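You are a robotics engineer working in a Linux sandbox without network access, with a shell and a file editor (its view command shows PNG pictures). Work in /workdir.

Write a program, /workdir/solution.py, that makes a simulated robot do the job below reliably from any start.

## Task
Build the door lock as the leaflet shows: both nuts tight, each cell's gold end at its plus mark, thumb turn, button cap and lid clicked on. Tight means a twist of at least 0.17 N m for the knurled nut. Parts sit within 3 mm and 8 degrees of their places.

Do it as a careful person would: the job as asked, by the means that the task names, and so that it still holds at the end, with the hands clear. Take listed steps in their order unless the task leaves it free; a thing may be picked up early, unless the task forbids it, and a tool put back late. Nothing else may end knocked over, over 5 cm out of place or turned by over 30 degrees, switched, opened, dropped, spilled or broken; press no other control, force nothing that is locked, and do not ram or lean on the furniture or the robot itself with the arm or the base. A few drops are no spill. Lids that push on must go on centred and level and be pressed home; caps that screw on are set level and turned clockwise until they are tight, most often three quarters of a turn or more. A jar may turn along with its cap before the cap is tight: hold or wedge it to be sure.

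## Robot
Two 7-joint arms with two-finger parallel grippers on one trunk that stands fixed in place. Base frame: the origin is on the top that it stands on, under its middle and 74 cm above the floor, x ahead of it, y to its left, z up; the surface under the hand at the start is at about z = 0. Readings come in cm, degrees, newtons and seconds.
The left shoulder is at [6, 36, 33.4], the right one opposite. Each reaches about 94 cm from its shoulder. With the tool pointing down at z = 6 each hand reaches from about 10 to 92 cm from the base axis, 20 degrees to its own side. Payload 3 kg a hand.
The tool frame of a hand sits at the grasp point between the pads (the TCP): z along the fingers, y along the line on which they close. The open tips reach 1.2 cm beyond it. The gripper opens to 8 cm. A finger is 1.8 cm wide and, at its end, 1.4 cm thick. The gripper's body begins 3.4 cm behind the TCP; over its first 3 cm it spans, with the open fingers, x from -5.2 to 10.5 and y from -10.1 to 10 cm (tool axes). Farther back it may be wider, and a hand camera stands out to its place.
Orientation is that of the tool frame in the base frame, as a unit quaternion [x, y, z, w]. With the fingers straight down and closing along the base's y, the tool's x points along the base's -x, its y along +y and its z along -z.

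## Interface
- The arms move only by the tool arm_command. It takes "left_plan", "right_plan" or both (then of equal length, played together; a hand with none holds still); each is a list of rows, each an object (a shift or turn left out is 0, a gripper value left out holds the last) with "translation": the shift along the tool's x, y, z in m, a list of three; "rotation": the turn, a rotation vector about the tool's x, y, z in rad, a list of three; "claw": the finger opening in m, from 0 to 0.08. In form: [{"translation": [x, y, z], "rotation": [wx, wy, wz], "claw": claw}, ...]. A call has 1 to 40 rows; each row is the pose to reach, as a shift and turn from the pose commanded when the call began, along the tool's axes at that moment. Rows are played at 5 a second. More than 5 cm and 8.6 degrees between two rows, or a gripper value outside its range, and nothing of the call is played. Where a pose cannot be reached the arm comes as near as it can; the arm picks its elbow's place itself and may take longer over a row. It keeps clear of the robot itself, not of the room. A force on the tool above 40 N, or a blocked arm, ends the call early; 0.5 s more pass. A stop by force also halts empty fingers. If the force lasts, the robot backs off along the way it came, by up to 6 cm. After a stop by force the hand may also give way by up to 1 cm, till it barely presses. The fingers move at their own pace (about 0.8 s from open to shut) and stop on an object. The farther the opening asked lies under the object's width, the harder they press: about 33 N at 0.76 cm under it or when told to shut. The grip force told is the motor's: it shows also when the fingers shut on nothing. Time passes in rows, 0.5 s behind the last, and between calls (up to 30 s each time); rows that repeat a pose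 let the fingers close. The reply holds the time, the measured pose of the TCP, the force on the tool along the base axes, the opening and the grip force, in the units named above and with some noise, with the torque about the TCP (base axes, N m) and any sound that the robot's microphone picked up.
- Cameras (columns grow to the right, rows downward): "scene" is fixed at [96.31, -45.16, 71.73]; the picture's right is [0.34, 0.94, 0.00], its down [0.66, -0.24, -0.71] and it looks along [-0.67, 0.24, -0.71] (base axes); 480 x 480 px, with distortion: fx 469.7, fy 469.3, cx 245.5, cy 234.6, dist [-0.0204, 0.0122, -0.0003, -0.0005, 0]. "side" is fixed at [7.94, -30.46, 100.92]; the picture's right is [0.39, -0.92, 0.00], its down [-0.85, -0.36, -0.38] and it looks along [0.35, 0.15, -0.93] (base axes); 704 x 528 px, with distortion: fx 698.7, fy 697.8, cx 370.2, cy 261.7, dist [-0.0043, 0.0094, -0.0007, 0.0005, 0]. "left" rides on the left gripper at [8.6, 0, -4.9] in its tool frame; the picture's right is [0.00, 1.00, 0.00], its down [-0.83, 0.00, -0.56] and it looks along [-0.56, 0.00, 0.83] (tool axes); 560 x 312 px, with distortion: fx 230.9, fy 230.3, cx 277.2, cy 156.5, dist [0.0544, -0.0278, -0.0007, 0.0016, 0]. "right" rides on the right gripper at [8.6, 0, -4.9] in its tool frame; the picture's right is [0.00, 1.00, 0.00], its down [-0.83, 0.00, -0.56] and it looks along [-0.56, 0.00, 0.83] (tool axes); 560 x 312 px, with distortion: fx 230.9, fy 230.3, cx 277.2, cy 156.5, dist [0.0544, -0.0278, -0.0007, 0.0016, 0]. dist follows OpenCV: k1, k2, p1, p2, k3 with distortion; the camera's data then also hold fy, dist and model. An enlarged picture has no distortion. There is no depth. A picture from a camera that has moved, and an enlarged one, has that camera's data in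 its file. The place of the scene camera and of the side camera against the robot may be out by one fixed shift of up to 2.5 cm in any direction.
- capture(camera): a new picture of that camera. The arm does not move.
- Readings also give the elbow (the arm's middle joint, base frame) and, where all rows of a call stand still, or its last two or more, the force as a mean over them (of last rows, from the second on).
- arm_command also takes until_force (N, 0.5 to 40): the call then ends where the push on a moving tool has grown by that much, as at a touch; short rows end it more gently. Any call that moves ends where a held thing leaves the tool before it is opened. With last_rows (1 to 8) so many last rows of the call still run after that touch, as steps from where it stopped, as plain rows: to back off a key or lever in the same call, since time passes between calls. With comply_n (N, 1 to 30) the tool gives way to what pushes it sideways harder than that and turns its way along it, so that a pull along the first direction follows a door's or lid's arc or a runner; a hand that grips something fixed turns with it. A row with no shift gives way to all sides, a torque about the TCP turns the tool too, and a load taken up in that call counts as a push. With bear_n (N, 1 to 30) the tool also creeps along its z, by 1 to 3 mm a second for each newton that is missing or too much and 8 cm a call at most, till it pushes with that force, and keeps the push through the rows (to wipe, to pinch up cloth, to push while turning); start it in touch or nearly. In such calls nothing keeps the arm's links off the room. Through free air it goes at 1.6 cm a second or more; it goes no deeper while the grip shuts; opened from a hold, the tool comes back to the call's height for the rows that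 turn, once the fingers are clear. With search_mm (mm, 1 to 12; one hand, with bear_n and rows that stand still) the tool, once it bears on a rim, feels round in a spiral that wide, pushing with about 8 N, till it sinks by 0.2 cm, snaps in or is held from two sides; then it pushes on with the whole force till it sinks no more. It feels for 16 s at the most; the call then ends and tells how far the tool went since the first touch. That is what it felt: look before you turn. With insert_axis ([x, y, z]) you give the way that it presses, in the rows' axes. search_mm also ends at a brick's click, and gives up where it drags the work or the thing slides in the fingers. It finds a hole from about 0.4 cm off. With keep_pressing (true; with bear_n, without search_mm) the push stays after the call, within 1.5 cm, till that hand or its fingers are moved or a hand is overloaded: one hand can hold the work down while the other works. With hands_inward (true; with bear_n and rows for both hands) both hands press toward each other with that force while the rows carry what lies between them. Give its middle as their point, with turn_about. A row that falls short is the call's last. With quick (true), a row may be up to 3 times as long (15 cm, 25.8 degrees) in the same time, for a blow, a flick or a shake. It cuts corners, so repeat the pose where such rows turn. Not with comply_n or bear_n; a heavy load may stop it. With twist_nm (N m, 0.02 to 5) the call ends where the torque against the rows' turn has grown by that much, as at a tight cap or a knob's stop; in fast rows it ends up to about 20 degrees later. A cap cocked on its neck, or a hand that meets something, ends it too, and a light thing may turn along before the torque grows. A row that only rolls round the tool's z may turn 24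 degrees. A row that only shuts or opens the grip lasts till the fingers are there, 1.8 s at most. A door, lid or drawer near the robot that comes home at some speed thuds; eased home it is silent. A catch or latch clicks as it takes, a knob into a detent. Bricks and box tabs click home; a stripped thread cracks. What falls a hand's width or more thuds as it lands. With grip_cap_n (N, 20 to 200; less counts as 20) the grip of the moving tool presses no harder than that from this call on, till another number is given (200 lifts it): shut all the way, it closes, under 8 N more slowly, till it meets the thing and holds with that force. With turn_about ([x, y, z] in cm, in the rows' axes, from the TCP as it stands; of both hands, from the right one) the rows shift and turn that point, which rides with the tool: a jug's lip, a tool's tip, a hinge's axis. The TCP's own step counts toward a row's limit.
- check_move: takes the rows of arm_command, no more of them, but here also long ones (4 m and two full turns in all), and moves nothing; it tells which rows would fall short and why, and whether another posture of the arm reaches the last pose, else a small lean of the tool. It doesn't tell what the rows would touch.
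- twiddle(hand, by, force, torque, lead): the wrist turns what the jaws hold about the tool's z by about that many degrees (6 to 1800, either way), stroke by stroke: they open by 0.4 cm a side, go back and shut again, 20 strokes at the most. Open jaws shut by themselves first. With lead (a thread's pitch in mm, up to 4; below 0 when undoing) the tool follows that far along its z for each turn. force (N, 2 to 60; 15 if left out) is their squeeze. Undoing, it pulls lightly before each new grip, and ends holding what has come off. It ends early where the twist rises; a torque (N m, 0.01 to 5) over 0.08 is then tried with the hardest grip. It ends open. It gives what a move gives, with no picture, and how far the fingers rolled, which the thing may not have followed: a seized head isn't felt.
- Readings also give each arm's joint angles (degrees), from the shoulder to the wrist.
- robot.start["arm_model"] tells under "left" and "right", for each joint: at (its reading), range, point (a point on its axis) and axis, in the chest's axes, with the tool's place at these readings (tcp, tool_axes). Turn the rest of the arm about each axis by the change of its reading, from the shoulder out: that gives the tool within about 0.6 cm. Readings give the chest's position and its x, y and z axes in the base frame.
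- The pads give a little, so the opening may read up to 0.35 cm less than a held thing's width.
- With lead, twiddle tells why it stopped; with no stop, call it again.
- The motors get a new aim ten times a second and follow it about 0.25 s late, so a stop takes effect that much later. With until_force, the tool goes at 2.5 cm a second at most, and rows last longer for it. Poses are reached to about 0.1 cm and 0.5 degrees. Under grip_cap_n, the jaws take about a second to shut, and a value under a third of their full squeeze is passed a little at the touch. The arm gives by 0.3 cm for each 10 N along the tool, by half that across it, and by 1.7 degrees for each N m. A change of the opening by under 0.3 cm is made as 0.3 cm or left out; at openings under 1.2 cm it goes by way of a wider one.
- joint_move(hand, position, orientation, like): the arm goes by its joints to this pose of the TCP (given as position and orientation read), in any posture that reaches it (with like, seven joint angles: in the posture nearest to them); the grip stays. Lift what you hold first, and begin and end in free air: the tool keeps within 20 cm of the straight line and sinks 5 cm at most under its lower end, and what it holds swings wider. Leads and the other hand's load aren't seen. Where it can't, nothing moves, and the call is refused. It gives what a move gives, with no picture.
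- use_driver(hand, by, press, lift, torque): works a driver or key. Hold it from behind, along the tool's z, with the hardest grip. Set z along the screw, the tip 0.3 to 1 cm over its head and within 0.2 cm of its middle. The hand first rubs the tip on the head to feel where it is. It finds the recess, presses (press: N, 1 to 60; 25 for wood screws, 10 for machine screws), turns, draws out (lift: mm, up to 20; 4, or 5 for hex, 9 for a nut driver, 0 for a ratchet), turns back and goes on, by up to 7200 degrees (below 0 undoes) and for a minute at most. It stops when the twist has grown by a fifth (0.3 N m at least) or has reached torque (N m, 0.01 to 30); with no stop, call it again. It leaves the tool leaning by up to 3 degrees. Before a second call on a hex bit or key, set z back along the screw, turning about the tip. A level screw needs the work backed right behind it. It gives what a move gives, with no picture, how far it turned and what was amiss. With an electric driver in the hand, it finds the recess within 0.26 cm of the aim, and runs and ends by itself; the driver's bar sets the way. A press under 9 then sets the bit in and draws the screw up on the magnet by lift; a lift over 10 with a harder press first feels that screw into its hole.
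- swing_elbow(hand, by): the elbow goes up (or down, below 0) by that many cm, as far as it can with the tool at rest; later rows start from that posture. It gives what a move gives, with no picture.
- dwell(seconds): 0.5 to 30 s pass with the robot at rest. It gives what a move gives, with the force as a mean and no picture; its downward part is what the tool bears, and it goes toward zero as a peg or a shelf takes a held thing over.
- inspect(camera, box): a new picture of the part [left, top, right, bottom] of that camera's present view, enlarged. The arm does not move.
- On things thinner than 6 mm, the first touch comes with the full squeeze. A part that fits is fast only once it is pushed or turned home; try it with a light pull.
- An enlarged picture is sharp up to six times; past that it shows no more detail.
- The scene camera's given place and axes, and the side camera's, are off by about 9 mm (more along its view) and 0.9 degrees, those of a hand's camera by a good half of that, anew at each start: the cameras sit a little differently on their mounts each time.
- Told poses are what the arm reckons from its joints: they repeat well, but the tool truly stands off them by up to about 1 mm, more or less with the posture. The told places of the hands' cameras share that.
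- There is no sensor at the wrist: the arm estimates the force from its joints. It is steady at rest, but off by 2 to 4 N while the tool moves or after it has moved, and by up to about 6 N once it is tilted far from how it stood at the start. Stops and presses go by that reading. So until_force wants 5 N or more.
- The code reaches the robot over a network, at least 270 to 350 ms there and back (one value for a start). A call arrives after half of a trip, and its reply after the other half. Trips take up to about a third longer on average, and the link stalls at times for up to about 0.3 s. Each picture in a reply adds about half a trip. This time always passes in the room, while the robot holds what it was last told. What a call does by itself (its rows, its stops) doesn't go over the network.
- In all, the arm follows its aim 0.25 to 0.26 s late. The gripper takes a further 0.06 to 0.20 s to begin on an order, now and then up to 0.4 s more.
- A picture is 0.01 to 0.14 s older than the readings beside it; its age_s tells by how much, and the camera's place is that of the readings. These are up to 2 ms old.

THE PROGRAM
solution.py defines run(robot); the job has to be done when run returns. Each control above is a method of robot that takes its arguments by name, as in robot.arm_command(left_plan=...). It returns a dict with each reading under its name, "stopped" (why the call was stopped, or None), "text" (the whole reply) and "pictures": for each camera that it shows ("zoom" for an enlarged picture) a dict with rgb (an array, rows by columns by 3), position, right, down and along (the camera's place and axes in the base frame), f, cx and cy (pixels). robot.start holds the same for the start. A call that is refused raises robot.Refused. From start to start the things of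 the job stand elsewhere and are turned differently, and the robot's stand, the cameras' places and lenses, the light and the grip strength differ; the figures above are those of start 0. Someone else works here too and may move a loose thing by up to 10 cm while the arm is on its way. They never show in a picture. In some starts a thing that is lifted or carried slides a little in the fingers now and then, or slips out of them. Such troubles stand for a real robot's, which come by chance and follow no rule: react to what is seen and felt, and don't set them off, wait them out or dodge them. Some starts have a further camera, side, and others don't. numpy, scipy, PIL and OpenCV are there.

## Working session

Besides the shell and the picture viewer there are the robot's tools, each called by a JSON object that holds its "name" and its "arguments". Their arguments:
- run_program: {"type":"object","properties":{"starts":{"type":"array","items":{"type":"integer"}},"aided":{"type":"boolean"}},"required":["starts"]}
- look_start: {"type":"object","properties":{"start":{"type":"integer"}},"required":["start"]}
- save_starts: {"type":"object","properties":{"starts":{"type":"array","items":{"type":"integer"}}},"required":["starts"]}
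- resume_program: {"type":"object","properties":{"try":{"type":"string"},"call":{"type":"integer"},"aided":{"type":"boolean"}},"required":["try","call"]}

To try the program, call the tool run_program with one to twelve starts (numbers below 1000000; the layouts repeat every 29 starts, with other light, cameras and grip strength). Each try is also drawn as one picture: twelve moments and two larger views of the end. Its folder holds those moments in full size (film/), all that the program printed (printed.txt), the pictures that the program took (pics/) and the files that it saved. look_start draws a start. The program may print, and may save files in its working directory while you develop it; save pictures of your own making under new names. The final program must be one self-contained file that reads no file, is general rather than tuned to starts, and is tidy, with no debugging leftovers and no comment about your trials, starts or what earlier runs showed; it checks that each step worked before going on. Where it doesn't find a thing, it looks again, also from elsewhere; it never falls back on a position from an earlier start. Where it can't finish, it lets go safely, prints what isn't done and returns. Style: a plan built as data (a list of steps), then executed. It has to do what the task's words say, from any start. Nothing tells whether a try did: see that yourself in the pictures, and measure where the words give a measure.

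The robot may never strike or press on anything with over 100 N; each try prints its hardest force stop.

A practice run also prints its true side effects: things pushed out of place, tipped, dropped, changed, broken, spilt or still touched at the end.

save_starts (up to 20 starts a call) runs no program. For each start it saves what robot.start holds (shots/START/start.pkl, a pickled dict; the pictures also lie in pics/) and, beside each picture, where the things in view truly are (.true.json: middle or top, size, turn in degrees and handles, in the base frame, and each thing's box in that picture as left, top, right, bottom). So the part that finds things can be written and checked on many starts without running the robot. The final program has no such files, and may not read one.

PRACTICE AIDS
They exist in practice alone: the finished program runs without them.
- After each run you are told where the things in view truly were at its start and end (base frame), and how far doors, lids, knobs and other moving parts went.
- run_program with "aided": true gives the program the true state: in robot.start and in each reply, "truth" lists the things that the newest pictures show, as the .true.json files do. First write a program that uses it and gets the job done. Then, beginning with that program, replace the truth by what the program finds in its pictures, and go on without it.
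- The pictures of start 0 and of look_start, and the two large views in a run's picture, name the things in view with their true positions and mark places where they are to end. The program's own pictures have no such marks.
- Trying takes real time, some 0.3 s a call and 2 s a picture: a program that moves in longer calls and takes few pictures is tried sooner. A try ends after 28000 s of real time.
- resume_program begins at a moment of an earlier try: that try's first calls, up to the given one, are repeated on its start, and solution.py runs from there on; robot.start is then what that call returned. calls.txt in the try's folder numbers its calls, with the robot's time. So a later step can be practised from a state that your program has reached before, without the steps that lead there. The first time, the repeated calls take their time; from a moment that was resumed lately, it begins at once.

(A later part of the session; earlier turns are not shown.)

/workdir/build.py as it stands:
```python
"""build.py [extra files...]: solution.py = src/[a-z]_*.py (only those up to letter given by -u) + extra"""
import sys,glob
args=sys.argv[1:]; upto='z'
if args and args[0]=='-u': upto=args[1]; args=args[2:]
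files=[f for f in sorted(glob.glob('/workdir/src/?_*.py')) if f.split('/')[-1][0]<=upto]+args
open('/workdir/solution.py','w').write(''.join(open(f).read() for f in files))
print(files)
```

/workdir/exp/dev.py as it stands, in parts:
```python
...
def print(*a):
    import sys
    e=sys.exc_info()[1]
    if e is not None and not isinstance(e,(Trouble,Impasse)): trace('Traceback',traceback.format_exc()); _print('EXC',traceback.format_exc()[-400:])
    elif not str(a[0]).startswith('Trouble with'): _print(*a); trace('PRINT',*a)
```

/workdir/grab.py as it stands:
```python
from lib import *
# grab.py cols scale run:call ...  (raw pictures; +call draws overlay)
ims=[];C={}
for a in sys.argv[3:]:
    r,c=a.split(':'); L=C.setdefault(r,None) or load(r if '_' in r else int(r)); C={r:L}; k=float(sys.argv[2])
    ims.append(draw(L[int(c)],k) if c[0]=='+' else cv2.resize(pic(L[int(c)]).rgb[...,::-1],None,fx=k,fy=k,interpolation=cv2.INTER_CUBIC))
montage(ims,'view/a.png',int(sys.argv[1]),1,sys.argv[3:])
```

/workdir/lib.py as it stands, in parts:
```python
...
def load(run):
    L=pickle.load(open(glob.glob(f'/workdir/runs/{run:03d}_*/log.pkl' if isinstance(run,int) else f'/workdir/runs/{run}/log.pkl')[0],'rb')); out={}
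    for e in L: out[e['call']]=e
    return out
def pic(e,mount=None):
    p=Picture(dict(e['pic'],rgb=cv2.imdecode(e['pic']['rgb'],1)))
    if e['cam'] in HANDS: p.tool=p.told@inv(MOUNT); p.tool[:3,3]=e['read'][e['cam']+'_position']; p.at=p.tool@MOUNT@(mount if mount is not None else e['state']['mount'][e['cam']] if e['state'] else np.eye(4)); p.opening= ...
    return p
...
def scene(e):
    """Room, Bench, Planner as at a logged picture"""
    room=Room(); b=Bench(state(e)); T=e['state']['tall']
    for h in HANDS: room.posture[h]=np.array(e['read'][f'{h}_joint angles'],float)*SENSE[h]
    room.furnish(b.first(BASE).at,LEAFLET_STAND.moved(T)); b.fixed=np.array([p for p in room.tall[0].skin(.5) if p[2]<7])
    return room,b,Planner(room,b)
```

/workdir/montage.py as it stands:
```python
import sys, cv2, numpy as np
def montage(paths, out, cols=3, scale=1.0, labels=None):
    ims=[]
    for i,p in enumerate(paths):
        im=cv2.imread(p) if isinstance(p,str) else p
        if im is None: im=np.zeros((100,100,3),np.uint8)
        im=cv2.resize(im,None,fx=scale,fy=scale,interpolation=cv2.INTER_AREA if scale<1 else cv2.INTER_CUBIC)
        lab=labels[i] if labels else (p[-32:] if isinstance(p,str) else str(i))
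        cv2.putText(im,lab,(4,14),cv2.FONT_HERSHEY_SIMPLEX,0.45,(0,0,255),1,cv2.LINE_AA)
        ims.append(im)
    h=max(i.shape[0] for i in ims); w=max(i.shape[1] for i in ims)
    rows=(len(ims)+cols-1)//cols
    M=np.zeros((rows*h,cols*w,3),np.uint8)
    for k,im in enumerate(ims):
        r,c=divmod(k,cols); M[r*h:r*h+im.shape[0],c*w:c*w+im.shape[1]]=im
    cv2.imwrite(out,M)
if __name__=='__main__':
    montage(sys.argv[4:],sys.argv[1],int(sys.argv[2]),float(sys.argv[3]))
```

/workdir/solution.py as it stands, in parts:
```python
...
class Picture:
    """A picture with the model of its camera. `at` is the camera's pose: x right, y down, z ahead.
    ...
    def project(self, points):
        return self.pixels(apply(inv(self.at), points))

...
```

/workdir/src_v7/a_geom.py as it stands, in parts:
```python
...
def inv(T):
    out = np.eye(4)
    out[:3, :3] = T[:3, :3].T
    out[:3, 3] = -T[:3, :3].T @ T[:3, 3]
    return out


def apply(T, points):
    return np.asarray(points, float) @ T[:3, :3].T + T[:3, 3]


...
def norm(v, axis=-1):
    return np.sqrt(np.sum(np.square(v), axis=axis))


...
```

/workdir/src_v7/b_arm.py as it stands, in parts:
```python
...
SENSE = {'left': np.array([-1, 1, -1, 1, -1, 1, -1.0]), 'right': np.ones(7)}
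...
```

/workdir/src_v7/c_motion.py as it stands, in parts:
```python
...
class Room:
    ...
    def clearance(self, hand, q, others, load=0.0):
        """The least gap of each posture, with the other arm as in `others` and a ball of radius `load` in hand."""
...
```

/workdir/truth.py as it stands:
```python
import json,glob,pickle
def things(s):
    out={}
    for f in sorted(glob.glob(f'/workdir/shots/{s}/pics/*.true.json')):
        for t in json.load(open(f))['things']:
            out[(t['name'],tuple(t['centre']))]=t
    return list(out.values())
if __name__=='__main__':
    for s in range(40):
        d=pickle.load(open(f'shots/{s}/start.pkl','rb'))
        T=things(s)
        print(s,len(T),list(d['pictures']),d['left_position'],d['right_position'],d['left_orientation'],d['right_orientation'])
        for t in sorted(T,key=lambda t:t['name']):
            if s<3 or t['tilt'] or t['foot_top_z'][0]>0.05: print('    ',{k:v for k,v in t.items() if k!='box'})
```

{"name": "run_program", "arguments": {"starts": [55,57,60,64,65,66,67,68,69,70,71,72], "aided": true}}

```text
start 55: the program ran to its end; ended at 1866 s after 946 calls; force stops 0; side effects: none; picture: runs/041_start55/film.png
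truly, at the start (base frame, cm): dead bolt middle [41.6, -40.9, 0.7], turned -57.0 degrees; round buzzer middle [20.4, -22.4, 0.7], turned 28.0 degrees; worm motor middle [10.2, 11.0, 0.9], turned 130.0 degrees; large gear middle [54.4, -17.0, 0.8], turned 171.0 degrees; small gear middle [22.6, 10.9, 0.8], turned 123.0 degrees; circuit board middle [17.9, 4.1, 0.8], turned 115.0 degrees; lock cover middle [72.3, -26.4, 2.3], turned -153.0 degrees; teal cell middle [20.7, -4.0, 0.7], turned -158.0 degrees; teal cell middle [35.8, 11.2, 0.7], turned -142.0 degrees; teal cell middle [34.3, 0.4, 1.2], turned -45.0 degrees; teal cell middle [25.5, -0.5, 0.7], turned -25.0 degrees; knurled nut middle [54.1, -25.2, 0.7], turned 44.0 degrees; knurled nut middle [48.7, -34.3, 0.7], turned -44.0 degrees; thumb turn middle [53.7, -7.0, 1.1], turned 48.0 degrees; red button cap middle [56.9, -30.7, 0.6], turned -44.0 degrees; battery lid middle [43.5, -7.4, 1.6], turned -45.0 degrees
truly, at the end (base frame, cm): dead bolt middle [35.7, -24.2, 2.3], turned -45.0 degrees; round buzzer middle [39.2, -18.3, 2.3], turned 45.0 degrees; worm motor middle [35.1, -15.7, 2.5], turned -45.0 degrees; large gear middle [35.0, -18.7, 3.0], turned 33.0 degrees; small gear middle [37.6, -20.3, 3.0], turned -74.0 degrees; circuit board middle [30.0, -19.6, 3.0], turned -45.0 degrees; lock cover middle [34.4, -19.5, 3.9], turned -45.0 degrees; teal cell middle [27.5, -12.7, 2.3], turned -44.0 degrees; teal cell middle [26.3, -11.3, 2.3], turned 134.0 degrees; teal cell middle [25.0, -10.1, 2.3], turned -44.0 degrees; teal cell middle [28.8, -13.9, 2.3], turned 135.0 degrees; knurled nut middle [31.2, -15.6, 5.7], turned 21.0 degrees; knurled nut middle [40.7, -20.2, 5.7], turned 138.0 degrees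; thumb turn middle [35.0, -18.7, 7.3], turned -45.0 degrees; red button cap middle [29.4, -19.6, 5.6], turned -88.0 degrees; battery lid middle [26.9, -12.0, 3.2], turned 135.0 degrees
The lock is built.

start 57: the program ran to its end; ended at 2263 s after 1130 calls; force stops 0; side effects: none; picture: runs/041_start57/film.png
truly, at the start (base frame, cm): dead bolt middle [11.8, -20.5, 0.7], turned -121.0 degrees; round buzzer middle [22.9, -44.9, 0.7], turned -160.0 degrees; worm motor middle [27.0, -5.3, 0.9], turned -30.0 degrees; large gear middle [40.7, 6.6, 0.8], turned 57.0 degrees; small gear middle [51.5, 0.6, 0.8], turned -179.0 degrees; circuit board middle [41.1, -0.6, 0.8], turned -157.0 degrees; lock cover middle [45.3, -64.2, 2.3], turned 84.0 degrees; teal cell middle [41.5, -12.5, 0.7], turned -171.0 degrees; teal cell middle [50.6, -9.8, 0.7], turned -31.0 degrees; teal cell middle [51.4, -20.5, 0.7], turned -81.0 degrees; teal cell middle [44.6, -18.3, 1.2], turned -83.0 degrees; knurled nut middle [32.8, -49.0, 0.7], turned -153.0 degrees; knurled nut middle [17.6, -55.5, 0.7], turned 59.0 degrees; thumb turn middle [38.0, -50.3, 1.1], turned -92.0 degrees; red button cap middle [39.2, -29.3, 0.6], turned 129.0 degrees; battery lid middle [47.6, -30.3, 1.6], turned 26.0 degrees
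truly, at the end (base frame, cm): dead bolt middle [28.1, -32.3, 2.3], turned -90.0 degrees; round buzzer middle [34.8, -30.6, 2.3], turned 99.0 degrees; worm motor middle [33.7, -25.9, 2.5], turned -90.0 degrees; large gear middle [31.5, -28.0, 3.0], turned 56.0 degrees; small gear middle [32.2, -30.9, 3.0], turned -177.0 degrees; circuit board middle [27.3, -25.1, 3.0], turned -90.0 degrees; lock cover middle [30.5, -28.1, 3.9], turned -90.0 degrees; teal cell middle [30.5, -18.4, 2.3], turned -89.0 degrees; teal cell middle [30.6, -16.6, 2.3], turned 90.0 degrees; teal cell middle [30.6, -20.2, 2.3], turned 90.0 degrees; teal cell middle [30.6, -14.8, 2.3], turned -89.0 degrees; knurled nut middle [34.5, -33.1, 5.7], turned 135.0 degrees; knurled nut middle [31.0, -23.1, 5.7], turned 65.0 degrees; thumb turn middle [31.5, -28.0, 7.3], turned -90.0 degrees; red button cap middle [26.9, -24.6, 5.6], turned 43.0 degrees; battery lid middle [30.5, -17.5, 3.2], turned -90.0 degrees
The lock is built.

start 60: the program ran to its end; ended at 2079 s after 1025 calls; force stops 1, the hardest at 40 N; side effects: none; picture: runs/041_start60/film.png
truly, at the start (base frame, cm): dead bolt middle [21.8, -61.5, 0.7], turned -125.0 degrees; round buzzer middle [18.7, -31.4, 0.7], turned 175.0 degrees; worm motor middle [30.6, -2.1, 0.9], turned 19.0 degrees; large gear middle [59.3, 3.3, 0.8], turned -114.0 degrees; small gear middle [26.0, 11.9, 0.8], turned -86.0 degrees; circuit board middle [15.5, -11.0, 0.8], turned 27.0 degrees; lock cover middle [44.9, -53.8, 2.3], turned -138.0 degrees; teal cell middle [41.8, -7.0, 0.7], turned -175.0 degrees; teal cell middle [42.8, 3.1, 0.7], turned 175.0 degrees; teal cell middle [44.5, -14.0, 1.2], turned -90.0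 degrees; teal cell middle [50.5, -11.1, 0.7], turned 17.0 degrees; knurled nut middle [25.0, -45.7, 0.7], turned 124.0 degrees; knurled nut middle [32.0, -54.8, 0.7], turned 45.0 degrees; thumb turn middle [30.9, -39.7, 1.1], turned -89.0 degrees; red button cap middle [37.6, -38.7, 0.6], turned 97.0 degrees; battery lid middle [45.9, -39.2, 1.6], turned -162.0 degrees
truly, at the end (base frame, cm): dead bolt middle [28.1, -32.4, 2.3], turned -91.0 degrees; worm motor middle [33.7, -25.9, 2.5], turned -89.0 degrees; large gear middle [31.5, -28.0, 3.0], turned -177.0 degrees; small gear middle [32.3, -30.9, 3.0], turned 36.0 degrees; circuit board middle [27.3, -25.1, 3.0], turned -91.0 degrees; lock cover middle [30.6, -28.1, 3.9], turned -90.0 degrees; teal cell middle [30.6, -20.2, 2.3], turned 90.0 degrees; teal cell middle [30.4, -14.8, 2.3], turned -89.0 degrees; teal cell middle [30.6, -16.6, 2.3], turned 90.0 degrees; teal cell middle [30.6, -18.4, 2.3], turned -89.0 degrees; knurled nut middle [31.0, -23.1, 5.7], turned 47.0 degrees; knurled nut middle [34.5, -33.1, 5.7], turned 62.0 degrees; thumb turn middle [31.5, -28.0, 7.3], turned 89.0 degrees; red button cap middle [27.0, -24.6, 5.6], turned 171.0 degrees; battery lid middle [30.5, -17.5, 3.2], turned -90.0 degrees
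The lock is built.

start 64: the program ran to its end; ended at 1713 s after 843 calls; force stops 0; side effects: none; picture: runs/041_start64/film.png
truly, at the start (base frame, cm): dead bolt middle [33.0, -37.6, 0.7], turned 109.0 degrees; round buzzer middle [27.4, -24.6, 0.7], turned 161.0 degrees; worm motor middle [5.8, -17.6, 0.9], turned -109.0 degrees; large gear middle [16.1, -5.9, 0.8], turned 121.0 degrees; small gear middle [20.7, 14.3, 0.8], turned -140.0 degrees; circuit board middle [10.0, -9.9, 0.8], turned -119.0 degrees; lock cover middle [58.2, -32.4, 2.3], turned -133.0 degrees; teal cell middle [22.6, 7.5, 1.2], turned -33.0 degrees; teal cell middle [37.9, 7.3, 0.7], turned 79.0 degrees; teal cell middle [52.8, -7.5, 0.7], turned -138.0 degrees; teal cell middle [36.2, -5.9, 0.7], turned 13.0 degrees; knurled nut middle [42.8, -27.1, 0.7], turned -75.0 degrees; knurled nut middle [39.3, -32.4, 0.7], turned 115.0 degrees; thumb turn middle [51.2, -18.4, 1.1], turned -3.0 degrees; red button cap middle [61.0, -16.5, 0.6], turned 24.0 degrees; battery lid middle [41.6, -1.0, 1.6], turned 129.0 degrees
truly, at the end (base frame, cm): dead bolt middle [35.8, -24.3, 2.3], turned -45.0 degrees; round buzzer middle [39.2, -18.3, 2.3], turned 25.0 degrees; worm motor middle [35.1, -15.6, 2.5], turned -45.0 degrees; large gear middle [35.1, -18.7, 3.0], turned -150.0 degrees; small gear middle [37.6, -20.3, 3.0], turned 53.0 degrees; circuit board middle [30.0, -19.6, 3.0], turned -45.0 degrees; lock cover middle [34.4, -19.5, 3.9], turned -45.0 degrees; teal cell middle [28.8, -13.9, 2.3], turned 136.0 degrees; teal cell middle [27.5, -12.7, 2.3], turned -45.0 degrees; teal cell middle [26.3, -11.4, 2.3], turned 135.0 degrees; teal cell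 middle [25.0, -10.1, 2.3], turned 135.0 degrees; knurled nut middle [40.7, -20.2, 5.7], turned 103.0 degrees; knurled nut middle [31.2, -15.6, 5.7], turned -11.0 degrees; thumb turn middle [35.0, -18.7, 7.3], turned 135.0 degrees; red button cap middle [29.4, -19.6, 5.8], turned -48.0 degrees; battery lid middle [26.9, -12.0, 3.2], turned 135.0 degrees
The lock is built.

start 65: the program ran to its end; ended at 1745 s after 856 calls; force stops 0; side effects: none; picture: runs/041_start65/film.png
truly, at the start (base frame, cm): dead bolt middle [38.8, -33.8, 0.7], turned -28.0 degrees; round buzzer middle [52.3, -20.9, 0.7], turned -135.0 degrees; worm motor middle [18.2, 17.3, 0.9], turned -96.0 degrees; large gear middle [22.4, -26.3, 0.8], turned -3.0 degrees; small gear middle [16.6, -19.5, 0.8], turned -60.0 degrees; circuit board middle [18.8, 7.9, 0.8], turned 44.0 degrees; lock cover middle [71.1, -28.1, 2.3], turned -157.0 degrees; teal cell middle [27.6, 12.7, 0.7], turned -16.0 degrees; teal cell middle [22.0, 2.8, 0.7], turned 167.0 degrees; teal cell middle [35.7, 1.1, 1.2], turned -39.0 degrees; teal cell middle [38.9, 7.7, 0.7], turned -153.0 degrees; knurled nut middle [47.3, -30.5, 0.7], turned -26.0 degrees; knurled nut middle [52.6, -33.0, 0.7], turned -25.0 degrees; thumb turn middle [48.7, -23.6, 1.1], turned 66.0 degrees; red button cap middle [47.1, -14.9, 0.6], turned 132.0 degrees; battery lid middle [44.3, -8.4, 1.6], turned 50.0 degrees
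truly, at the end (base frame, cm): dead bolt middle [35.7, -24.2, 2.3], turned -44.0 degrees; round buzzer middle [39.1, -18.3, 2.3], turned 122.0 degrees; worm motor middle [35.1, -15.7, 2.5], turned -45.0 degrees; large gear middle [35.1, -18.7, 3.0], turned 7.0 degrees; small gear middle [37.6, -20.3, 3.0], turned 104.0 degrees; circuit board middle [30.0, -19.7, 3.0], turned -45.0 degrees; lock cover middle [34.4, -19.5, 3.9], turned -45.0 degrees; teal cell middle [28.8, -14.0, 2.3], turned 135.0 degrees; teal cell middle [26.2, -11.4, 2.3], turned 135.0 degrees; teal cell middle [24.9, -10.2, 2.3], turned -44.0 degrees; teal cell middle [27.5, -12.7, 2.3], turned -45.0 degrees; knurled nut middle [31.2, -15.6, 5.7], turned -159.0 degrees; knurled nut middle [40.7, -20.2, 5.7], turned 136.0 degrees; thumb turn middle [35.0, -18.7, 7.3], turned -45.0 degrees; red button cap middle [29.4, -19.6, 5.6], turned -91.0 degrees; battery lid middle [26.9, -12.0, 3.2], turned 135.0 degrees
The lock is built.

start 66: the program ran to its end; ended at 2081 s after 1079 calls; force stops 0; side effects: none; picture: runs/041_start66/film.png
truly, at the start (base frame, cm): dead bolt middle [36.0, 4.2, 0.7], turned -16.0 degrees; round buzzer middle [24.2, 2.6, 0.7], turned -96.0 degrees; worm motor middle [26.0, 36.2, 0.9], turned -33.0 degrees; large gear middle [51.2, 46.1, 0.8], turned 149.0 degrees; small gear middle [39.8, 37.0, 0.8], turned 121.0 degrees; circuit board middle [70.8, 37.2, 0.8], turned 158.0 degrees; lock cover middle [19.1, 18.9, 2.3], turned -157.0 degrees; teal cell middle [56.3, 43.0, 0.7], turned 149.0 degrees; teal cell middle [63.9, 21.5, 0.7], turned 122.0 degrees; teal cell middle [48.4, 37.7, 0.7], turned -133.0 degrees; teal cell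 middle [59.7, 16.5, 0.7], turned 19.0 degrees; knurled nut middle [28.9, 7.8, 0.7], turned -87.0 degrees; knurled nut middle [25.5, -10.3, 0.7], turned 136.0 degrees; thumb turn middle [28.3, -1.3, 1.1], turned 120.0 degrees; red button cap middle [52.0, 8.1, 0.6], turned -104.0 degrees; battery lid middle [48.2, 13.9, 1.6], turned -136.0 degrees
truly, at the end (base frame, cm): dead bolt middle [32.4, 20.9, 2.3], turned -135.0 degrees; round buzzer middle [38.3, 17.5, 2.3], turned -81.0 degrees; worm motor middle [40.9, 21.5, 2.5], turned -135.0 degrees; large gear middle [37.8, 21.6, 3.0], turned -53.0 degrees; small gear middle [36.2, 19.1, 3.0], turned 92.0 degrees; circuit board middle [36.9, 26.6, 3.0], turned -135.0 degrees; lock cover middle [37.0, 22.1, 3.8], turned -135.0 degrees; teal cell middle [46.5, 31.6, 2.3], turned -135.0 degrees; teal cell middle [44.0, 29.0, 2.3], turned -136.0 degrees; teal cell middle [45.3, 30.3, 2.3], turned 45.0 degrees; teal cell middle [42.7, 27.8, 2.3], turned 45.0 degrees; knurled nut middle [40.9, 25.4, 5.7], turned -29.0 degrees; knurled nut middle [36.3, 15.8, 5.7], turned 166.0 degrees; thumb turn middle [37.8, 21.6, 7.3], turned -135.0 degrees; red button cap middle [36.9, 27.2, 5.6], turned 152.0 degrees; battery lid middle [44.5, 29.7, 3.2], turned 45.0 degrees
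The lock is built.

start 67: the program ran to its end; ended at 1999 s after 926 calls; force stops 0; side effects: none; picture: runs/041_start67/film.png
truly, at the start (base frame, cm): dead bolt middle [27.5, -40.6, 0.7], turned -133.0 degrees; round buzzer middle [13.0, -20.5, 0.7], turned -56.0 degrees; worm motor middle [15.5, 9.2, 0.9], turned 116.0 degrees; large gear middle [23.9, 9.0, 0.8], turned -119.0 degrees; small gear middle [36.5, 10.5, 0.8], turned -128.0 degrees; circuit board middle [51.1, 11.7, 0.8], turned 135.0 degrees; lock cover middle [41.6, -58.8, 2.3], turned 71.0 degrees; teal cell middle [22.8, -3.9, 0.7], turned -77.0 degrees; teal cell middle [35.9, 1.5, 0.7], turned -13.0 degrees; teal cell middle [47.1, -5.0, 0.7], turned 18.0 degrees; teal cell middle [35.5, -12.7, 0.7], turned 118.0 degrees; knurled nut middle [19.7, -46.7, 0.7], turned -59.0 degrees; knurled nut middle [37.3, -40.8, 0.7], turned 101.0 degrees; thumb turn middle [46.7, -36.1, 1.1], turned -53.0 degrees; red button cap middle [19.6, -35.3, 0.6], turned 76.0 degrees; battery lid middle [40.2, -26.2, 1.6], turned -136.0 degrees
truly, at the end (base frame, cm): dead bolt middle [23.1, -27.5, 2.3], turned -90.0 degrees; round buzzer middle [29.8, -25.6, 2.3], turned -98.0 degrees; worm motor middle [28.7, -20.9, 2.5], turned -90.0 degrees; large gear middle [26.5, -23.0, 3.0], turned 8.0 degrees; small gear middle [27.2, -25.9, 3.0], turned -173.0 degrees; lock cover middle [25.5, -23.1, 3.9], turned -90.0 degrees; teal cell middle [25.5, -13.4, 2.3], turned -89.0 degrees; teal cell middle [25.5, -9.8, 2.3], turned -89.0 degrees; teal cell middle [25.6, -11.7, 2.3], turned 90.0 degrees; teal cell middle [25.6, -15.2, 2.3], turned 90.0 degrees; knurled nut middle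 [26.0, -18.1, 5.7], turned -169.0 degrees; knurled nut middle [29.5, -28.1, 5.7], turned 57.0 degrees; thumb turn middle [46.7, -36.1, 1.1], turned -53.0 degrees; red button cap middle [14.6, -41.8, 0.6], turned 73.0 degrees; battery lid middle [40.2, -26.2, 1.6], turned -136.0 degrees
Stopped: no hand can take the button cap.
Not done: button cap, thumb turn, lid

start 68: the program ran to its end; ended at 2371 s after 1152 calls; force stops 0; side effects: none; picture: runs/041_start68/film.png
truly, at the start (base frame, cm): dead bolt middle [25.4, -39.6, 0.7], turned -78.0 degrees; round buzzer middle [25.1, -60.5, 0.7], turned -169.0 degrees; worm motor middle [27.7, -0.8, 0.9], turned 57.0 degrees; large gear middle [20.8, 13.5, 0.8], turned 75.0 degrees; small gear middle [13.3, -17.1, 0.8], turned 130.0 degrees; circuit board middle [51.5, 6.6, 0.8], turned 58.0 degrees; lock cover middle [42.9, -59.7, 2.3], turned 139.0 degrees; teal cell middle [35.7, 4.4, 0.7], turned 154.0 degrees; teal cell middle [37.1, 12.5, 0.7], turned -101.0 degrees; teal cell middle [45.5, -1.1, 0.7], turned 71.0 degrees; teal cell middle [38.1, -17.8, 0.7], turned 97.0 degrees; knurled nut middle [41.7, -32.1, 0.7], turned -46.0 degrees; knurled nut middle [31.1, -53.5, 0.7], turned -101.0 degrees; thumb turn middle [41.2, -41.8, 1.1], turned 30.0 degrees; red button cap middle [38.8, -36.9, 0.6], turned -33.0 degrees; battery lid middle [39.5, -25.1, 1.6], turned -178.0 degrees
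truly, at the end (base frame, cm): dead bolt middle [23.1, -27.5, 2.3], turned -90.0 degrees; round buzzer middle [29.7, -25.6, 2.3], turned 142.0 degrees; worm motor middle [28.7, -20.9, 2.5], turned -89.0 degrees; large gear middle [26.5, -23.0, 3.0], turned 77.0 degrees; small gear middle [27.2, -25.9, 3.0], turned -114.0 degrees; circuit board middle [22.2, -20.1, 3.0], turned -90.0 degrees; lock cover middle [25.5, -23.2, 3.8], turned -90.0 degrees; teal cell middle [25.4, -9.8, 2.3], turned -90.0 degrees; teal cell middle [25.6, -11.6, 2.3], turned 90.0 degrees; teal cell middle [25.6, -15.2, 2.3], turned 91.0 degrees; teal cell middle [25.5, -13.4, 2.3], turned 91.0 degrees; knurled nut middle [26.0, -18.1, 5.7], turned -34.0 degrees; knurled nut middle [29.5, -28.1, 5.7], turned -117.0 degrees; thumb turn middle [26.5, -23.0, 7.3], turned 90.0 degrees; red button cap middle [21.9, -19.7, 5.6], turned 117.0 degrees; battery lid middle [25.5, -12.5, 3.2], turned -90.0 degrees
solution.py:2267: RuntimeWarning: invalid value encountered in arccos
  carry = self.tried; carry and trace('==', carry.thing.kind.name, 'direct' if carry.direct else 'nudging' if carry.push is not None else 'clearing' if carry.thing.perched else 'righting' if tilt_of(carry.put.part) > 3 else 'relay', carry.hand, carry.cost, carry.width, np.degrees(np.arccos(-carry.hold[2, 2])), self.link.readings['t'], 'daring', self.room.daring, 'early' * early)
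The lock is built.

start 69: the program ran to its end; ended at 1739 s after 883 calls; force stops 0; side effects: none; picture: runs/041_start69/film.png
truly, at the start (base frame, cm): dead bolt middle [10.0, -21.0, 0.7], turned -33.0 degrees; round buzzer middle [22.7, 1.7, 0.7], turned 96.0 degrees; worm motor middle [23.9, -3.2, 0.9], turned 13.0 degrees; large gear middle [29.7, 25.7, 0.8], turned -165.0 degrees; small gear middle [27.9, 6.8, 0.8], turned 99.0 degrees; circuit board middle [35.3, 8.2, 0.8], turned 139.0 degrees; lock cover middle [53.2, -51.5, 2.3], turned -122.0 degrees; teal cell middle [47.0, 0.8, 0.7], turned -81.0 degrees; teal cell middle [38.5, -6.3, 1.2], turned -77.0 degrees; teal cell middle [36.1, -13.1, 0.7], turned -152.0 degrees; teal cell middle [47.1, -13.7, 0.7], turned -148.0 degrees; knurled nut middle [19.7, -39.0, 0.7], turned -42.0 degrees; knurled nut middle [36.7, -51.3, 0.7], turned -21.0 degrees; thumb turn middle [48.3, -37.8, 1.1], turned -1.0 degrees; red button cap middle [37.7, -30.4, 0.6], turned -90.0 degrees; battery lid middle [41.3, -22.4, 1.6], turned -175.0 degrees
truly, at the end (base frame, cm): dead bolt middle [23.1, -27.5, 2.3], turned -90.0 degrees; round buzzer middle [29.8, -25.6, 2.3], turned 53.0 degrees; worm motor middle [28.7, -20.9, 2.5], turned -90.0 degrees; large gear middle [26.5, -23.0, 3.0], turned -145.0 degrees; small gear middle [27.2, -25.9, 3.0], turned -143.0 degrees; circuit board middle [22.3, -20.1, 3.0], turned -90.0 degrees; lock cover middle [25.5, -23.1, 3.8], turned -90.0 degrees; teal cell middle [25.5, -15.3, 2.3], turned 90.0 degrees; teal cell middle [25.5, -9.8, 2.3], turned -90.0 degrees; teal cell middle [25.6, -11.6, 2.3], turned 90.0 degrees; teal cell middle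 [25.5, -13.5, 2.3], turned 90.0 degrees; knurled nut middle [26.0, -18.1, 5.7], turned -115.0 degrees; knurled nut middle [29.5, -28.1, 5.7], turned 111.0 degrees; thumb turn middle [26.5, -23.0, 7.3], turned 90.0 degrees; red button cap middle [21.9, -19.6, 5.6], turned 63.0 degrees; battery lid middle [25.5, -12.5, 3.2], turned 90.0 degrees
The lock is built.

start 70: the program ran to its end; ended at 1712 s after 894 calls; force stops 1, the hardest at 142 N; side effects: none; picture: runs/041_start70/film.png
truly, at the start (base frame, cm): dead bolt middle [38.4, -35.6, 0.7], turned 47.0 degrees; round buzzer middle [47.7, 0.2, 0.7], turned -138.0 degrees; worm motor middle [10.4, -6.7, 0.9], turned -162.0 degrees; large gear middle [16.9, 14.8, 0.8], turned -55.0 degrees; small gear middle [11.0, 12.4, 0.8], turned 123.0 degrees; circuit board middle [31.0, 22.4, 0.8], turned 6.0 degrees; lock cover middle [68.6, -31.9, 2.3], turned 61.0 degrees; teal cell middle [35.5, 10.1, 0.7], turned -89.0 degrees; teal cell middle [23.7, 8.6, 0.7], turned -8.0 degrees; teal cell middle [31.4, -2.2, 0.7], turned 97.0 degrees; teal cell middle [37.0, -2.3, 1.2], turned -45.0 degrees; knurled nut middle [31.9, -35.8, 0.7], turned -82.0 degrees; knurled nut middle [45.9, -35.9, 0.7], turned -67.0 degrees; thumb turn middle [48.3, -25.0, 1.1], turned 113.0 degrees; red button cap middle [46.0, -17.9, 0.6], turned -136.0 degrees; battery lid middle [44.8, -7.8, 1.6], turned -49.0 degrees
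truly, at the end (base frame, cm): dead bolt middle [35.8, -24.2, 2.3], turned -45.0 degrees; round buzzer middle [39.1, -18.3, 2.3], turned 94.0 degrees; worm motor middle [35.1, -15.6, 2.5], turned -44.0 degrees; large gear middle [35.0, -18.8, 3.0], turned -50.0 degrees; small gear middle [37.5, -20.3, 3.0], turned 50.0 degrees; circuit board middle [30.0, -19.6, 3.0], turned -44.0 degrees; lock cover middle [34.4, -19.6, 3.9], turned -45.0 degrees; teal cell middle [27.6, -12.6, 2.3], turned -44.0 degrees; teal cell middle [28.8, -14.0, 2.3], turned 136.0 degrees; teal cell middle [26.2, -11.4, 2.3], turned 136.0 degrees; teal cell middle [24.9, -10.2, 2.3], turned -44.0 degrees; knurled nut middle [31.2, -15.6, 5.7], turned 67.0 degrees; knurled nut middle [40.7, -20.2, 5.7], turned 18.0 degrees; thumb turn middle [35.0, -18.7, 7.3], turned 135.0 degrees; red button cap middle [29.4, -19.7, 5.6], turned -95.0 degrees; battery lid middle [26.9, -12.0, 3.2], turned -45.0 degrees
The lock is built.

start 71: the program ran to its end; ended at 1693 s after 864 calls; force stops 0; side effects: none; picture: runs/041_start71/film.png
truly, at the start (base frame, cm): dead bolt middle [43.8, -28.0, 0.7], turned -36.0 degrees; round buzzer middle [47.1, -18.4, 0.7], turned -60.0 degrees; worm motor middle [15.5, 4.1, 0.9], turned 95.0 degrees; large gear middle [23.3, 13.1, 0.8], turned -159.0 degrees; small gear middle [19.4, -7.2, 0.8], turned -81.0 degrees; circuit board middle [17.5, -23.6, 0.8], turned 102.0 degrees; lock cover middle [72.0, -22.2, 2.3], turned 119.0 degrees; teal cell middle [24.7, -0.1, 0.7], turned -43.0 degrees; teal cell middle [37.8, 7.6, 0.7], turned -93.0 degrees; teal cell middle [47.3, -0.9, 0.7], turned 81.0 degrees; teal cell middle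 [37.0, -2.3, 1.2], turned -45.0 degrees; knurled nut middle [47.3, -37.8, 0.7], turned -47.0 degrees; knurled nut middle [56.0, -33.4, 0.7], turned -110.0 degrees; thumb turn middle [54.8, -17.6, 1.1], turned -109.0 degrees; red button cap middle [53.3, -7.4, 0.6], turned -48.0 degrees; battery lid middle [42.7, -8.8, 1.6], turned -42.0 degrees
truly, at the end (base frame, cm): dead bolt middle [35.7, -24.3, 2.3], turned -45.0 degrees; round buzzer middle [39.1, -18.3, 2.3], turned -2.0 degrees; worm motor middle [35.1, -15.6, 2.5], turned -45.0 degrees; large gear middle [35.0, -18.8, 3.0], turned -96.0 degrees; small gear middle [37.5, -20.3, 3.0], turned 160.0 degrees; circuit board middle [29.9, -19.7, 3.0], turned -45.0 degrees; lock cover middle [34.4, -19.5, 3.9], turned -44.0 degrees; teal cell middle [26.3, -11.4, 2.3], turned 135.0 degrees; teal cell middle [28.8, -14.0, 2.3], turned 135.0 degrees; teal cell middle [27.5, -12.7, 2.3], turned -45.0 degrees; teal cell middle [24.9, -10.2, 2.3], turned -45.0 degrees; knurled nut middle [40.7, -20.2, 5.7], turned 143.0 degrees; knurled nut middle [31.2, -15.6, 5.7], turned -5.0 degrees; thumb turn middle [35.0, -18.7, 7.3], turned -45.0 degrees; red button cap middle [29.4, -19.6, 5.6], turned -123.0 degrees; battery lid middle [26.9, -12.0, 3.2], turned 135.0 degrees
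The lock is built.

start 72: the program ran to its end; ended at 1921 s after 956 calls; force stops 0; side effects: none; picture: runs/041_start72/film.png
truly, at the start (base frame, cm): dead bolt middle [48.4, -23.6, 0.7], turned 45.0 degrees; round buzzer middle [55.6, -27.8, 0.7], turned 11.0 degrees; worm motor middle [25.9, -23.2, 0.9], turned -46.0 degrees; large gear middle [20.7, -2.1, 0.8], turned 133.0 degrees; small gear middle [5.4, -19.4, 0.8], turned -69.0 degrees; circuit board middle [13.0, -1.8, 0.8], turned -129.0 degrees; lock cover middle [67.4, -32.0, 2.3], turned 41.0 degrees; teal cell middle [27.3, 9.4, 0.7], turned -167.0 degrees; teal cell middle [33.0, 2.9, 1.2], turned -52.0 degrees; teal cell middle [39.5, 6.5, 0.7], turned 15.0 degrees; teal cell middle [37.8, -3.1, 1.2], turned -52.0 degrees; knurled nut middle [43.8, -37.8, 0.7], turned 28.0 degrees; knurled nut middle [48.5, -32.1, 0.7], turned -82.0 degrees; thumb turn middle [60.8, -13.4, 1.1], turned 122.0 degrees; red button cap middle [50.9, -26.6, 0.6], turned -36.0 degrees; battery lid middle [47.1, -7.2, 1.6], turned 35.0 degrees
truly, at the end (base frame, cm): dead bolt middle [35.8, -24.2, 2.3], turned -45.0 degrees; round buzzer middle [39.1, -18.3, 2.3], turned 119.0 degrees; worm motor middle [35.1, -15.7, 2.5], turned -45.0 degrees; large gear middle [35.0, -18.7, 3.0], turned -140.0 degrees; small gear middle [37.6, -20.3, 3.0], turned 70.0 degrees; circuit board middle [29.9, -19.7, 3.0], turned -45.0 degrees; lock cover middle [34.4, -19.5, 3.8], turned -45.0 degrees; teal cell middle [28.8, -13.9, 2.3], turned -45.0 degrees; teal cell middle [26.3, -11.4, 2.3], turned 135.0 degrees; teal cell middle [27.5, -12.7, 2.3], turned -45.0 degrees; teal cell middle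 [24.9, -10.2, 2.3], turned -44.0 degrees; knurled nut middle [31.2, -15.6, 5.7], turned 111.0 degrees; knurled nut middle [40.7, -20.2, 5.7], turned 16.0 degrees; thumb turn middle [35.0, -18.7, 7.3], turned 135.0 degrees; red button cap middle [29.4, -19.6, 5.6], turned -83.0 degrees; battery lid middle [26.9, -12.0, 3.2], turned -45.0 degrees
The lock is built.
```

```bash
cd /workdir; python summ.py 41 | cut -c1-600; n=$(grep "142 N" runs/041_start70/trace.txt | cut -d: -f1); awk -F: -v n=$n '$1>=n-9 && $1<=n+4' runs/041_start70/trace.txt | cut -c1-230;  sed -n "$((n-2)),$((n+1))p" runs/041_start70/calls.txt | cut -c1-250; grep -A16 "== button cap direct" runs/041_start64/trace.txt | grep -v "examine\|near" | cut -c1-130
```

```text
041_start55 [54 no free way for the left arm] cc cell [157 the hand met something stopped in row 6 (left ha] cc buzzer bolt board motor Lgear Sgear [440 gone] Sgear cover nut s2211 nut s2470 ctl 946:END cpu 73.14 | The lock is built.
041_start57 >buzzer >nut cc cc buzzer bolt board motor [336 the left hand was stopped] [DROPPED motor [33.61 -24.91 8.93] [([36.1, -21.1, 1.6], 90)]] vmotor ^motor@378 [390 thud] [390 the left arm was stopped on its way] [DROPPED motor [27.54 -6.66 14.82] [([14.2, -7.7, 0.1], 90)]] >motor [411 moved] >motor [430 moved] >motor ^motor@463 ^motor@483 [494 moved] ^motor@513 [519 moved] ^motor@534 ^motor@561 motor Lgear [619 gone] Lgear Sgear cover nut s2161 nut s2176 ctl 1130:END cpu 140.79 | The lock is built.
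041_start60 >buzzer [74 the left hand did not get where it was sent left] >buzzer [86 the left hand did not get where it was sent left] >buzzer >nut >turn cc cell [237 limit at 40 N] cell BBBMLSC nut s2222 nut s2166 ctl 1025:END cpu 159.86 | The lock is built.
041_start64 [69 joint_move was refused: it found no way there; n] [90 no free way for the left arm] [98 no free way for the left arm] [110 no free way for the left arm] cc cc BBBMLSC nut s2536 nut s2206 ctl 842:END cpu 91.64 | The lock is built.
041_start65 [102 joint_move was refused: it found no way there; n] cc cc BBBMLSC nut s2164 nut s2302 ctl 855:END cpu 65.59 | The lock is built.
041_start66 [105 no free way for the right arm] [108 no free way for the right arm] cc cc buzzer [287 the right arm was stopped on its way] [DROPPED buzzer [33.73 13.47 12.80] []] vbuzzer ^buzzer@328 [347 thud] [347 the left arm was stopped on its way] [DROPPED buzzer [50.94 6.48 16.29] [([38.8, 6.4, 0.0], 90)]] >buzzer >buzzer ^buzzer@444 [453 moved] ^buzzer@461 buzzer bolt board motor Lgear Sgear [639 the hand met something stopped in row 6 (left ha] Sgear cover nut s2147 nut s2371 ctl 1079:END cpu 128.72 | The lock is built.
041_start67 >nut >cap [178 gone] cc cell [247 the hand met something stopped in row 5 (left ha] cell [260 there is no room for the fingers] cc BBBMLSC nut s2185 nut s2211 926:END cpu 173.00 | Not done: button cap, thumb turn, lid
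041_start68 cell [84 gone] cc cc buzzer [268 the left hand was stopped] [DROPPED buzzer [40.56 8.11 9.60] [([41.6, 7.2, 0.0], 0)]] buzzer bolt board motor [413 the left hand was stopped] [DROPPED motor [28.75 -19.96 5.11] [([26.7, -19.9, 1.9], 107)]] ~motor ~motor vmotor [481 thud] [481 the left hand was stopped] [DROPPED motor [25.98 -20.93 13.25] [([26.5, -21.0, 1.9], 113)]] vmotor ^motor@524 [535 moved] ^motor@554 motor Lgear Sgear cover nut s2172 nut s2202 ctl 1152:END cpu 389.31 | The lock is built.
041_start69 >nut cc cell [146 gone] cc BBBMLSC nut s2159 nut s2191 ctl 883:END cpu 61.96 | The lock is built.
041_start70 cc >cell [174 the right hand was stopped] [DROPPED cell [23.46 8.53 8.04] [([35.5, 10.1, 0.0], 0), ([24.2, 8.6, 0.0], 37), ([26.2, -1] cell >cell [249 the right hand was stopped] [DROPPED cell [24.00 8.56 12.75] [([27.6, -12.6, 1.6], 8), ([24.1, 7.2, 0.0], 37), ([26.2, ] cell buzzer [321 limit at 142 N] bolt board motor Lgear Sgear cover nut s2144 nut s2307 ctl 894:END cpu 75.93 | The lock is built.
041_start71 [81 no free way for the left arm] [87 no free way for the left arm] [98 no free way for the left arm] cc cc buzzer bolt board [340 moved] board motor Lgear Sgear cover nut s2165 nut s2162 ctl 864:END cpu 102.79 | The lock is built.
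041_start72 cc cc BBBMLSC nut s2142 nut s2290 ctl 956:END cpu 72.86 | The lock is built.
312: host [0.14 -0.09 0.06 -0.01 -0.00 -0.75] 0.78
312: seated [-0.13 -0.04 0.21 -1.66 -0.20 -0.86] 0.96 0.94 0.46 TRUE [-0.16 0.05 0.00] -1 tilt 55
312: == buzzer direct left 15.12 1.40 0.00 604.20 daring 0.00 
317: examine buzzer [48.03 -0.00 0.00] 43.21 0 ['0:0.99/1.19'] TRUE [-0.07 0.03 -0.05] -3 tilt 0
319: near [0.04 -0.05 -0.03 0.00 0.00 0.00] 1.00 TRUE [-0.01 0.02 -0.08] -3 tilt 0
321:    >> arm_command None stopped in row 1 (left hand): the force on the tool passed its limit at 142 N (the readings are from after the stop); the commanded pose is now the measured one
321: grip [-0.07 0.00 -0.08 -0.25 0.03 -0.09] 1.21 1.40 [30.40]
325: in hand [0.02 0.03 0.08 -0.00 0.01 0.14] 0.86 [-0.01 0.03 0.07 -0.21 1.80 0.04] 0.91 1.25
319 620.1 s inspect
320 622.3 s arm_command
321 623.8 s arm_command
322 626.2 s arm_command
755: == button cap direct left 7.89 1.90 0.00 1537.10 daring 0.00 
763: grip [-0.05 0.05 -0.06 -0.19 -0.17 0.08] 1.78 1.90 [28.20]
768: in hand [0.03 0.00 0.07 0.01 0.01 0.05] 1.00 [0.04 0.00 0.07 0.13 0.17 0.22] 1.00 1.78
769: host [0.05 0.01 -0.12 -0.00 -0.02 0.06] 0.90
770: over seat [0.01 0.02 -0.03 -0.04 -0.09 0.26] [-0.90 0.00 -1.30]
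771: down True [-0.02 0.05 0.20] [-1.50 1.10 0.00] TRUE [-0.10 0.04 -0.32] 3 tilt 0
777:    >> arm_command snap stopped in row 21 (left hand): the force on the tool changed by as much as was asked; the commanded po
777: pressed [0.03 -0.07 0.32] [-0.30 3.20 2.60] 0 TRUE [-0.10 0.04 -0.22] 3 tilt 0
780: pressed [-0.01 0.02 0.30] [-0.70 -0.10 1.80] 0 TRUE [-0.10 0.04 -0.22] 3 tilt 0
783: host [0.07 0.05 -0.07 0.00 -0.00 0.04] 0.98
783: seated [0.00 -0.03 0.20 0.08 0.01 -0.52] 0.94 1.00 1.00 TRUE [-0.15 0.07 -0.20] 3 tilt 0
783: == thumb turn direct left 4.23 0.90 0.00 1588.00 daring 0.00 
791: grip [-0.04 -0.01 -0.05 0.11 -0.00 0.00] 0.84 0.90 [28.20]
```

```bash
cd /workdir; python grab.py 3 0.9 041_start70:+316 041_start70:319 041_start70:+325 2>&1 | tail -1; python - <<'E'
from lib import *
L=load('041_start70'); e=L[319]; room,b,pl=scene(e); S=e['state']['tall']; T=pic(e).tool
print(apply(inv(S),T[:3,3]),(S[:3,:3].T@T[:3,:3]).round(2),e['read']['left_gripper_width'],e['read']['left_joint angles'])
print([(t.kind.name,apply(inv(S),t.middle).round(1).tolist()) for t in b.things if norm(t.xy-T[:2,3])<15])
print(room.clearance('left',np.array([e['read']['left_joint angles']])*SENSE['left'],room.posture))
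E
grep -h "leaflet" runs/041_start70/trace.txt
```

```text
[-1.67345741 -2.5037753   4.43      ] [[-0.13 -0.99 -0.  ]
 [-0.99  0.13 -0.  ]
 [ 0.    0.   -1.  ]] 2.11 [48.8, 30.1, -7.3, 125.7, 8.6, 24.8, 73.8]
[('rack', [-13.0, -11.2, 0.4]), ('lid', [2.1, -10.3, 1.2]), ('buzzer', [-1.7, -2.5, 0.6])]
[2.23297425]
5: leaflet [1.50 26.00 0.00 0.00 0.00 1.50] 25.73
```

View /workdir/view/a.png

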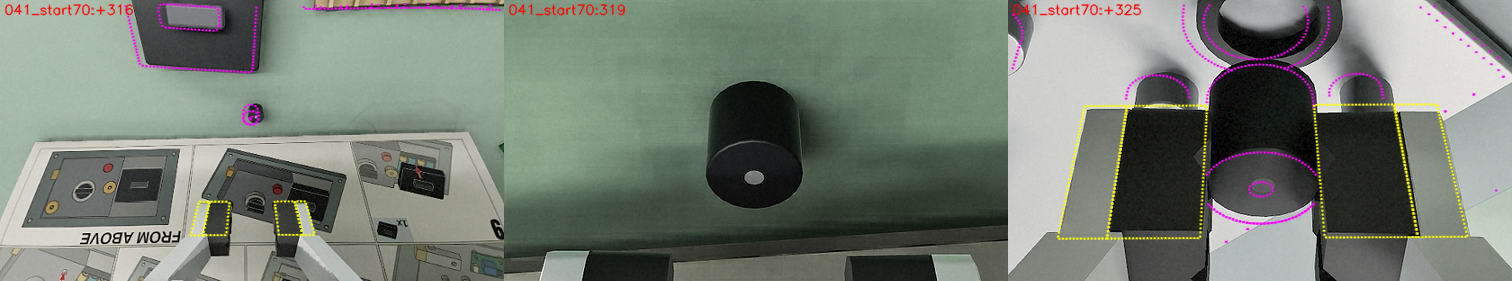

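```bash
cd /workdir; cp solution.py /tmp/dev_solution.py; cat > exp/spike.py <<'E'

def run(robot):
    def show(r): print(r['stopped'], r['left_position'], r['left_force'], r['left_ft_torque'], r['left_gripper_width'], r['left_grip_force'], r.get('heard'))
    show(robot.start); r=robot.dwell(seconds=0.5); show(r)
    for cam in ('scene','side'):
        try: d=robot.capture(camera=cam)['pictures'][cam]
        except Exception as e: print(cam,e); continue
        p=Picture(d); u,v=p.project(np.array(r['left_position'])+[0,0,3]); cv2.imwrite(f'{cam}0.png',p.rgb[...,::-1])
        cv2.imwrite(f'{cam}1.png',robot.inspect(camera=cam,box=[int(u-60),int(v-60),int(u+60),int(v+60)])['pictures']['zoom']['rgb'][...,::-1])
    r=robot.arm_command(left_plan=[{'claw':0.0}]); show(r); print(r['text'][-600:])
    show(robot.dwell(seconds=0.5))
E
python build.py -u a exp/spike.py
```

```text
['/workdir/src/a_geom.py', 'exp/spike.py']
```

{"name": "resume_program", "arguments": {"try": "041_start70", "call": 320, "aided": true}}

```text
start 70: the program ran to its end; ended at 628 s after 7 calls; force stops 1, the hardest at 135 N; side effects: dl buzzer is still touched; picture: runs/042_start70/film.png
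truly, at the start (base frame, cm): dead bolt middle [38.4, -35.6, 0.7], turned 47.0 degrees; round buzzer middle [47.7, 0.2, 0.7], turned -138.0 degrees; worm motor middle [10.4, -6.7, 0.9], turned -162.0 degrees; large gear middle [16.9, 14.8, 0.8], turned -55.0 degrees; small gear middle [11.0, 12.4, 0.8], turned 123.0 degrees; circuit board middle [31.0, 22.4, 0.8], turned 6.0 degrees; lock cover middle [68.6, -31.9, 2.3], turned 61.0 degrees; teal cell middle [35.5, 10.1, 0.7], turned -89.0 degrees; teal cell middle [23.7, 8.6, 0.7], turned -8.0 degrees; teal cell middle [31.4, -2.2, 0.7], turned 97.0 degrees; teal cell middle [37.0, -2.3, 1.2], turned -45.0 degrees; knurled nut middle [31.9, -35.8, 0.7], turned -82.0 degrees; knurled nut middle [45.9, -35.9, 0.7], turned -67.0 degrees; thumb turn middle [48.3, -25.0, 1.1], turned 113.0 degrees; red button cap middle [46.0, -17.9, 0.6], turned -136.0 degrees; battery lid middle [44.8, -7.8, 1.6], turned -49.0 degrees
truly, at the end (base frame, cm): dead bolt middle [38.4, -35.6, 0.7], turned 47.0 degrees; worm motor middle [10.4, -6.7, 0.9], turned -162.0 degrees; large gear middle [16.9, 14.8, 0.8], turned -55.0 degrees; small gear middle [11.0, 12.4, 0.8], turned 123.0 degrees; circuit board middle [31.0, 22.4, 0.8], turned 6.0 degrees; lock cover middle [68.6, -31.9, 2.3], turned 61.0 degrees; teal cell middle [27.6, -12.6, 2.3], turned -44.0 degrees; teal cell middle [28.8, -14.0, 2.3], turned 136.0 degrees; teal cell middle [26.2, -11.4, 2.3], turned 136.0 degrees; teal cell middle [24.9, -10.2, 2.3], turned -44.0 degrees; knurled nut middle [31.9, -35.8, 0.7], turned -82.0 degrees; knurled nut middle [45.9, -35.9, 0.7], turned -67.0 degrees; thumb turn middle [48.3, -25.0, 1.1], turned 113.0 degrees; red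 button cap middle [46.0, -17.9, 0.6], turned -136.0 degrees; battery lid middle [44.8, -7.8, 1.6], turned -49.0 degrees; leaflet middle [57.1, 8.3, 13.3], turned -45.0 degrees
None [47.75, 0.25, 1.85] [2.0, -2.3, 1.5] [0.4, 0.26, 0.18] 2.11 0.1 None
None [47.74, 0.24, 1.87] [2.0, -2.3, 1.4] [0.39, 0.26, 0.18] 2.11 0.1 None
stopped in row 1 (left hand): the force on the tool passed its limit at 135 N (the readings are from after the stop); the commanded pose is now the measured one [47.74, 0.22, 1.93] [1.8, -0.4, 1.2] [0.19, 0.15, 0.07] 1.21 29.8 None
5, -0.4, 1.1]
right_mean force: [-0.32, -0.81, 2.31]
right_ft_torque: [0.13, -0.12, 0.17]
right_gripper_width: 5.93
right_grip_force: 0.1
right_joint angles: [-121.2, -20.1, 0.8, 85.1, 0.4, 114.9, -0.2]
right_elbow: [7.71, -33.4, 65.89]
left joints allow a turn about the tool's z of: [330.0, -80.0]
chest position: [-0.01, -0.01, 33.39]
chest axes: [[1.0, 0.0, 0.0], [0.0, 1.0, 0.0], [0.0, 0.0, 1.0]]
stops so far: 1, the hardest at 135 N
stopped in row 1 (left hand): the force on the tool passed its limit at 135 N (the readings are from after the stop); the commanded pose is now the measured one
None [47.74, 0.22, 1.93] [1.6, -0.2, 0.5] [0.19, 0.13, 0.06] 1.21 30.2 None
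```

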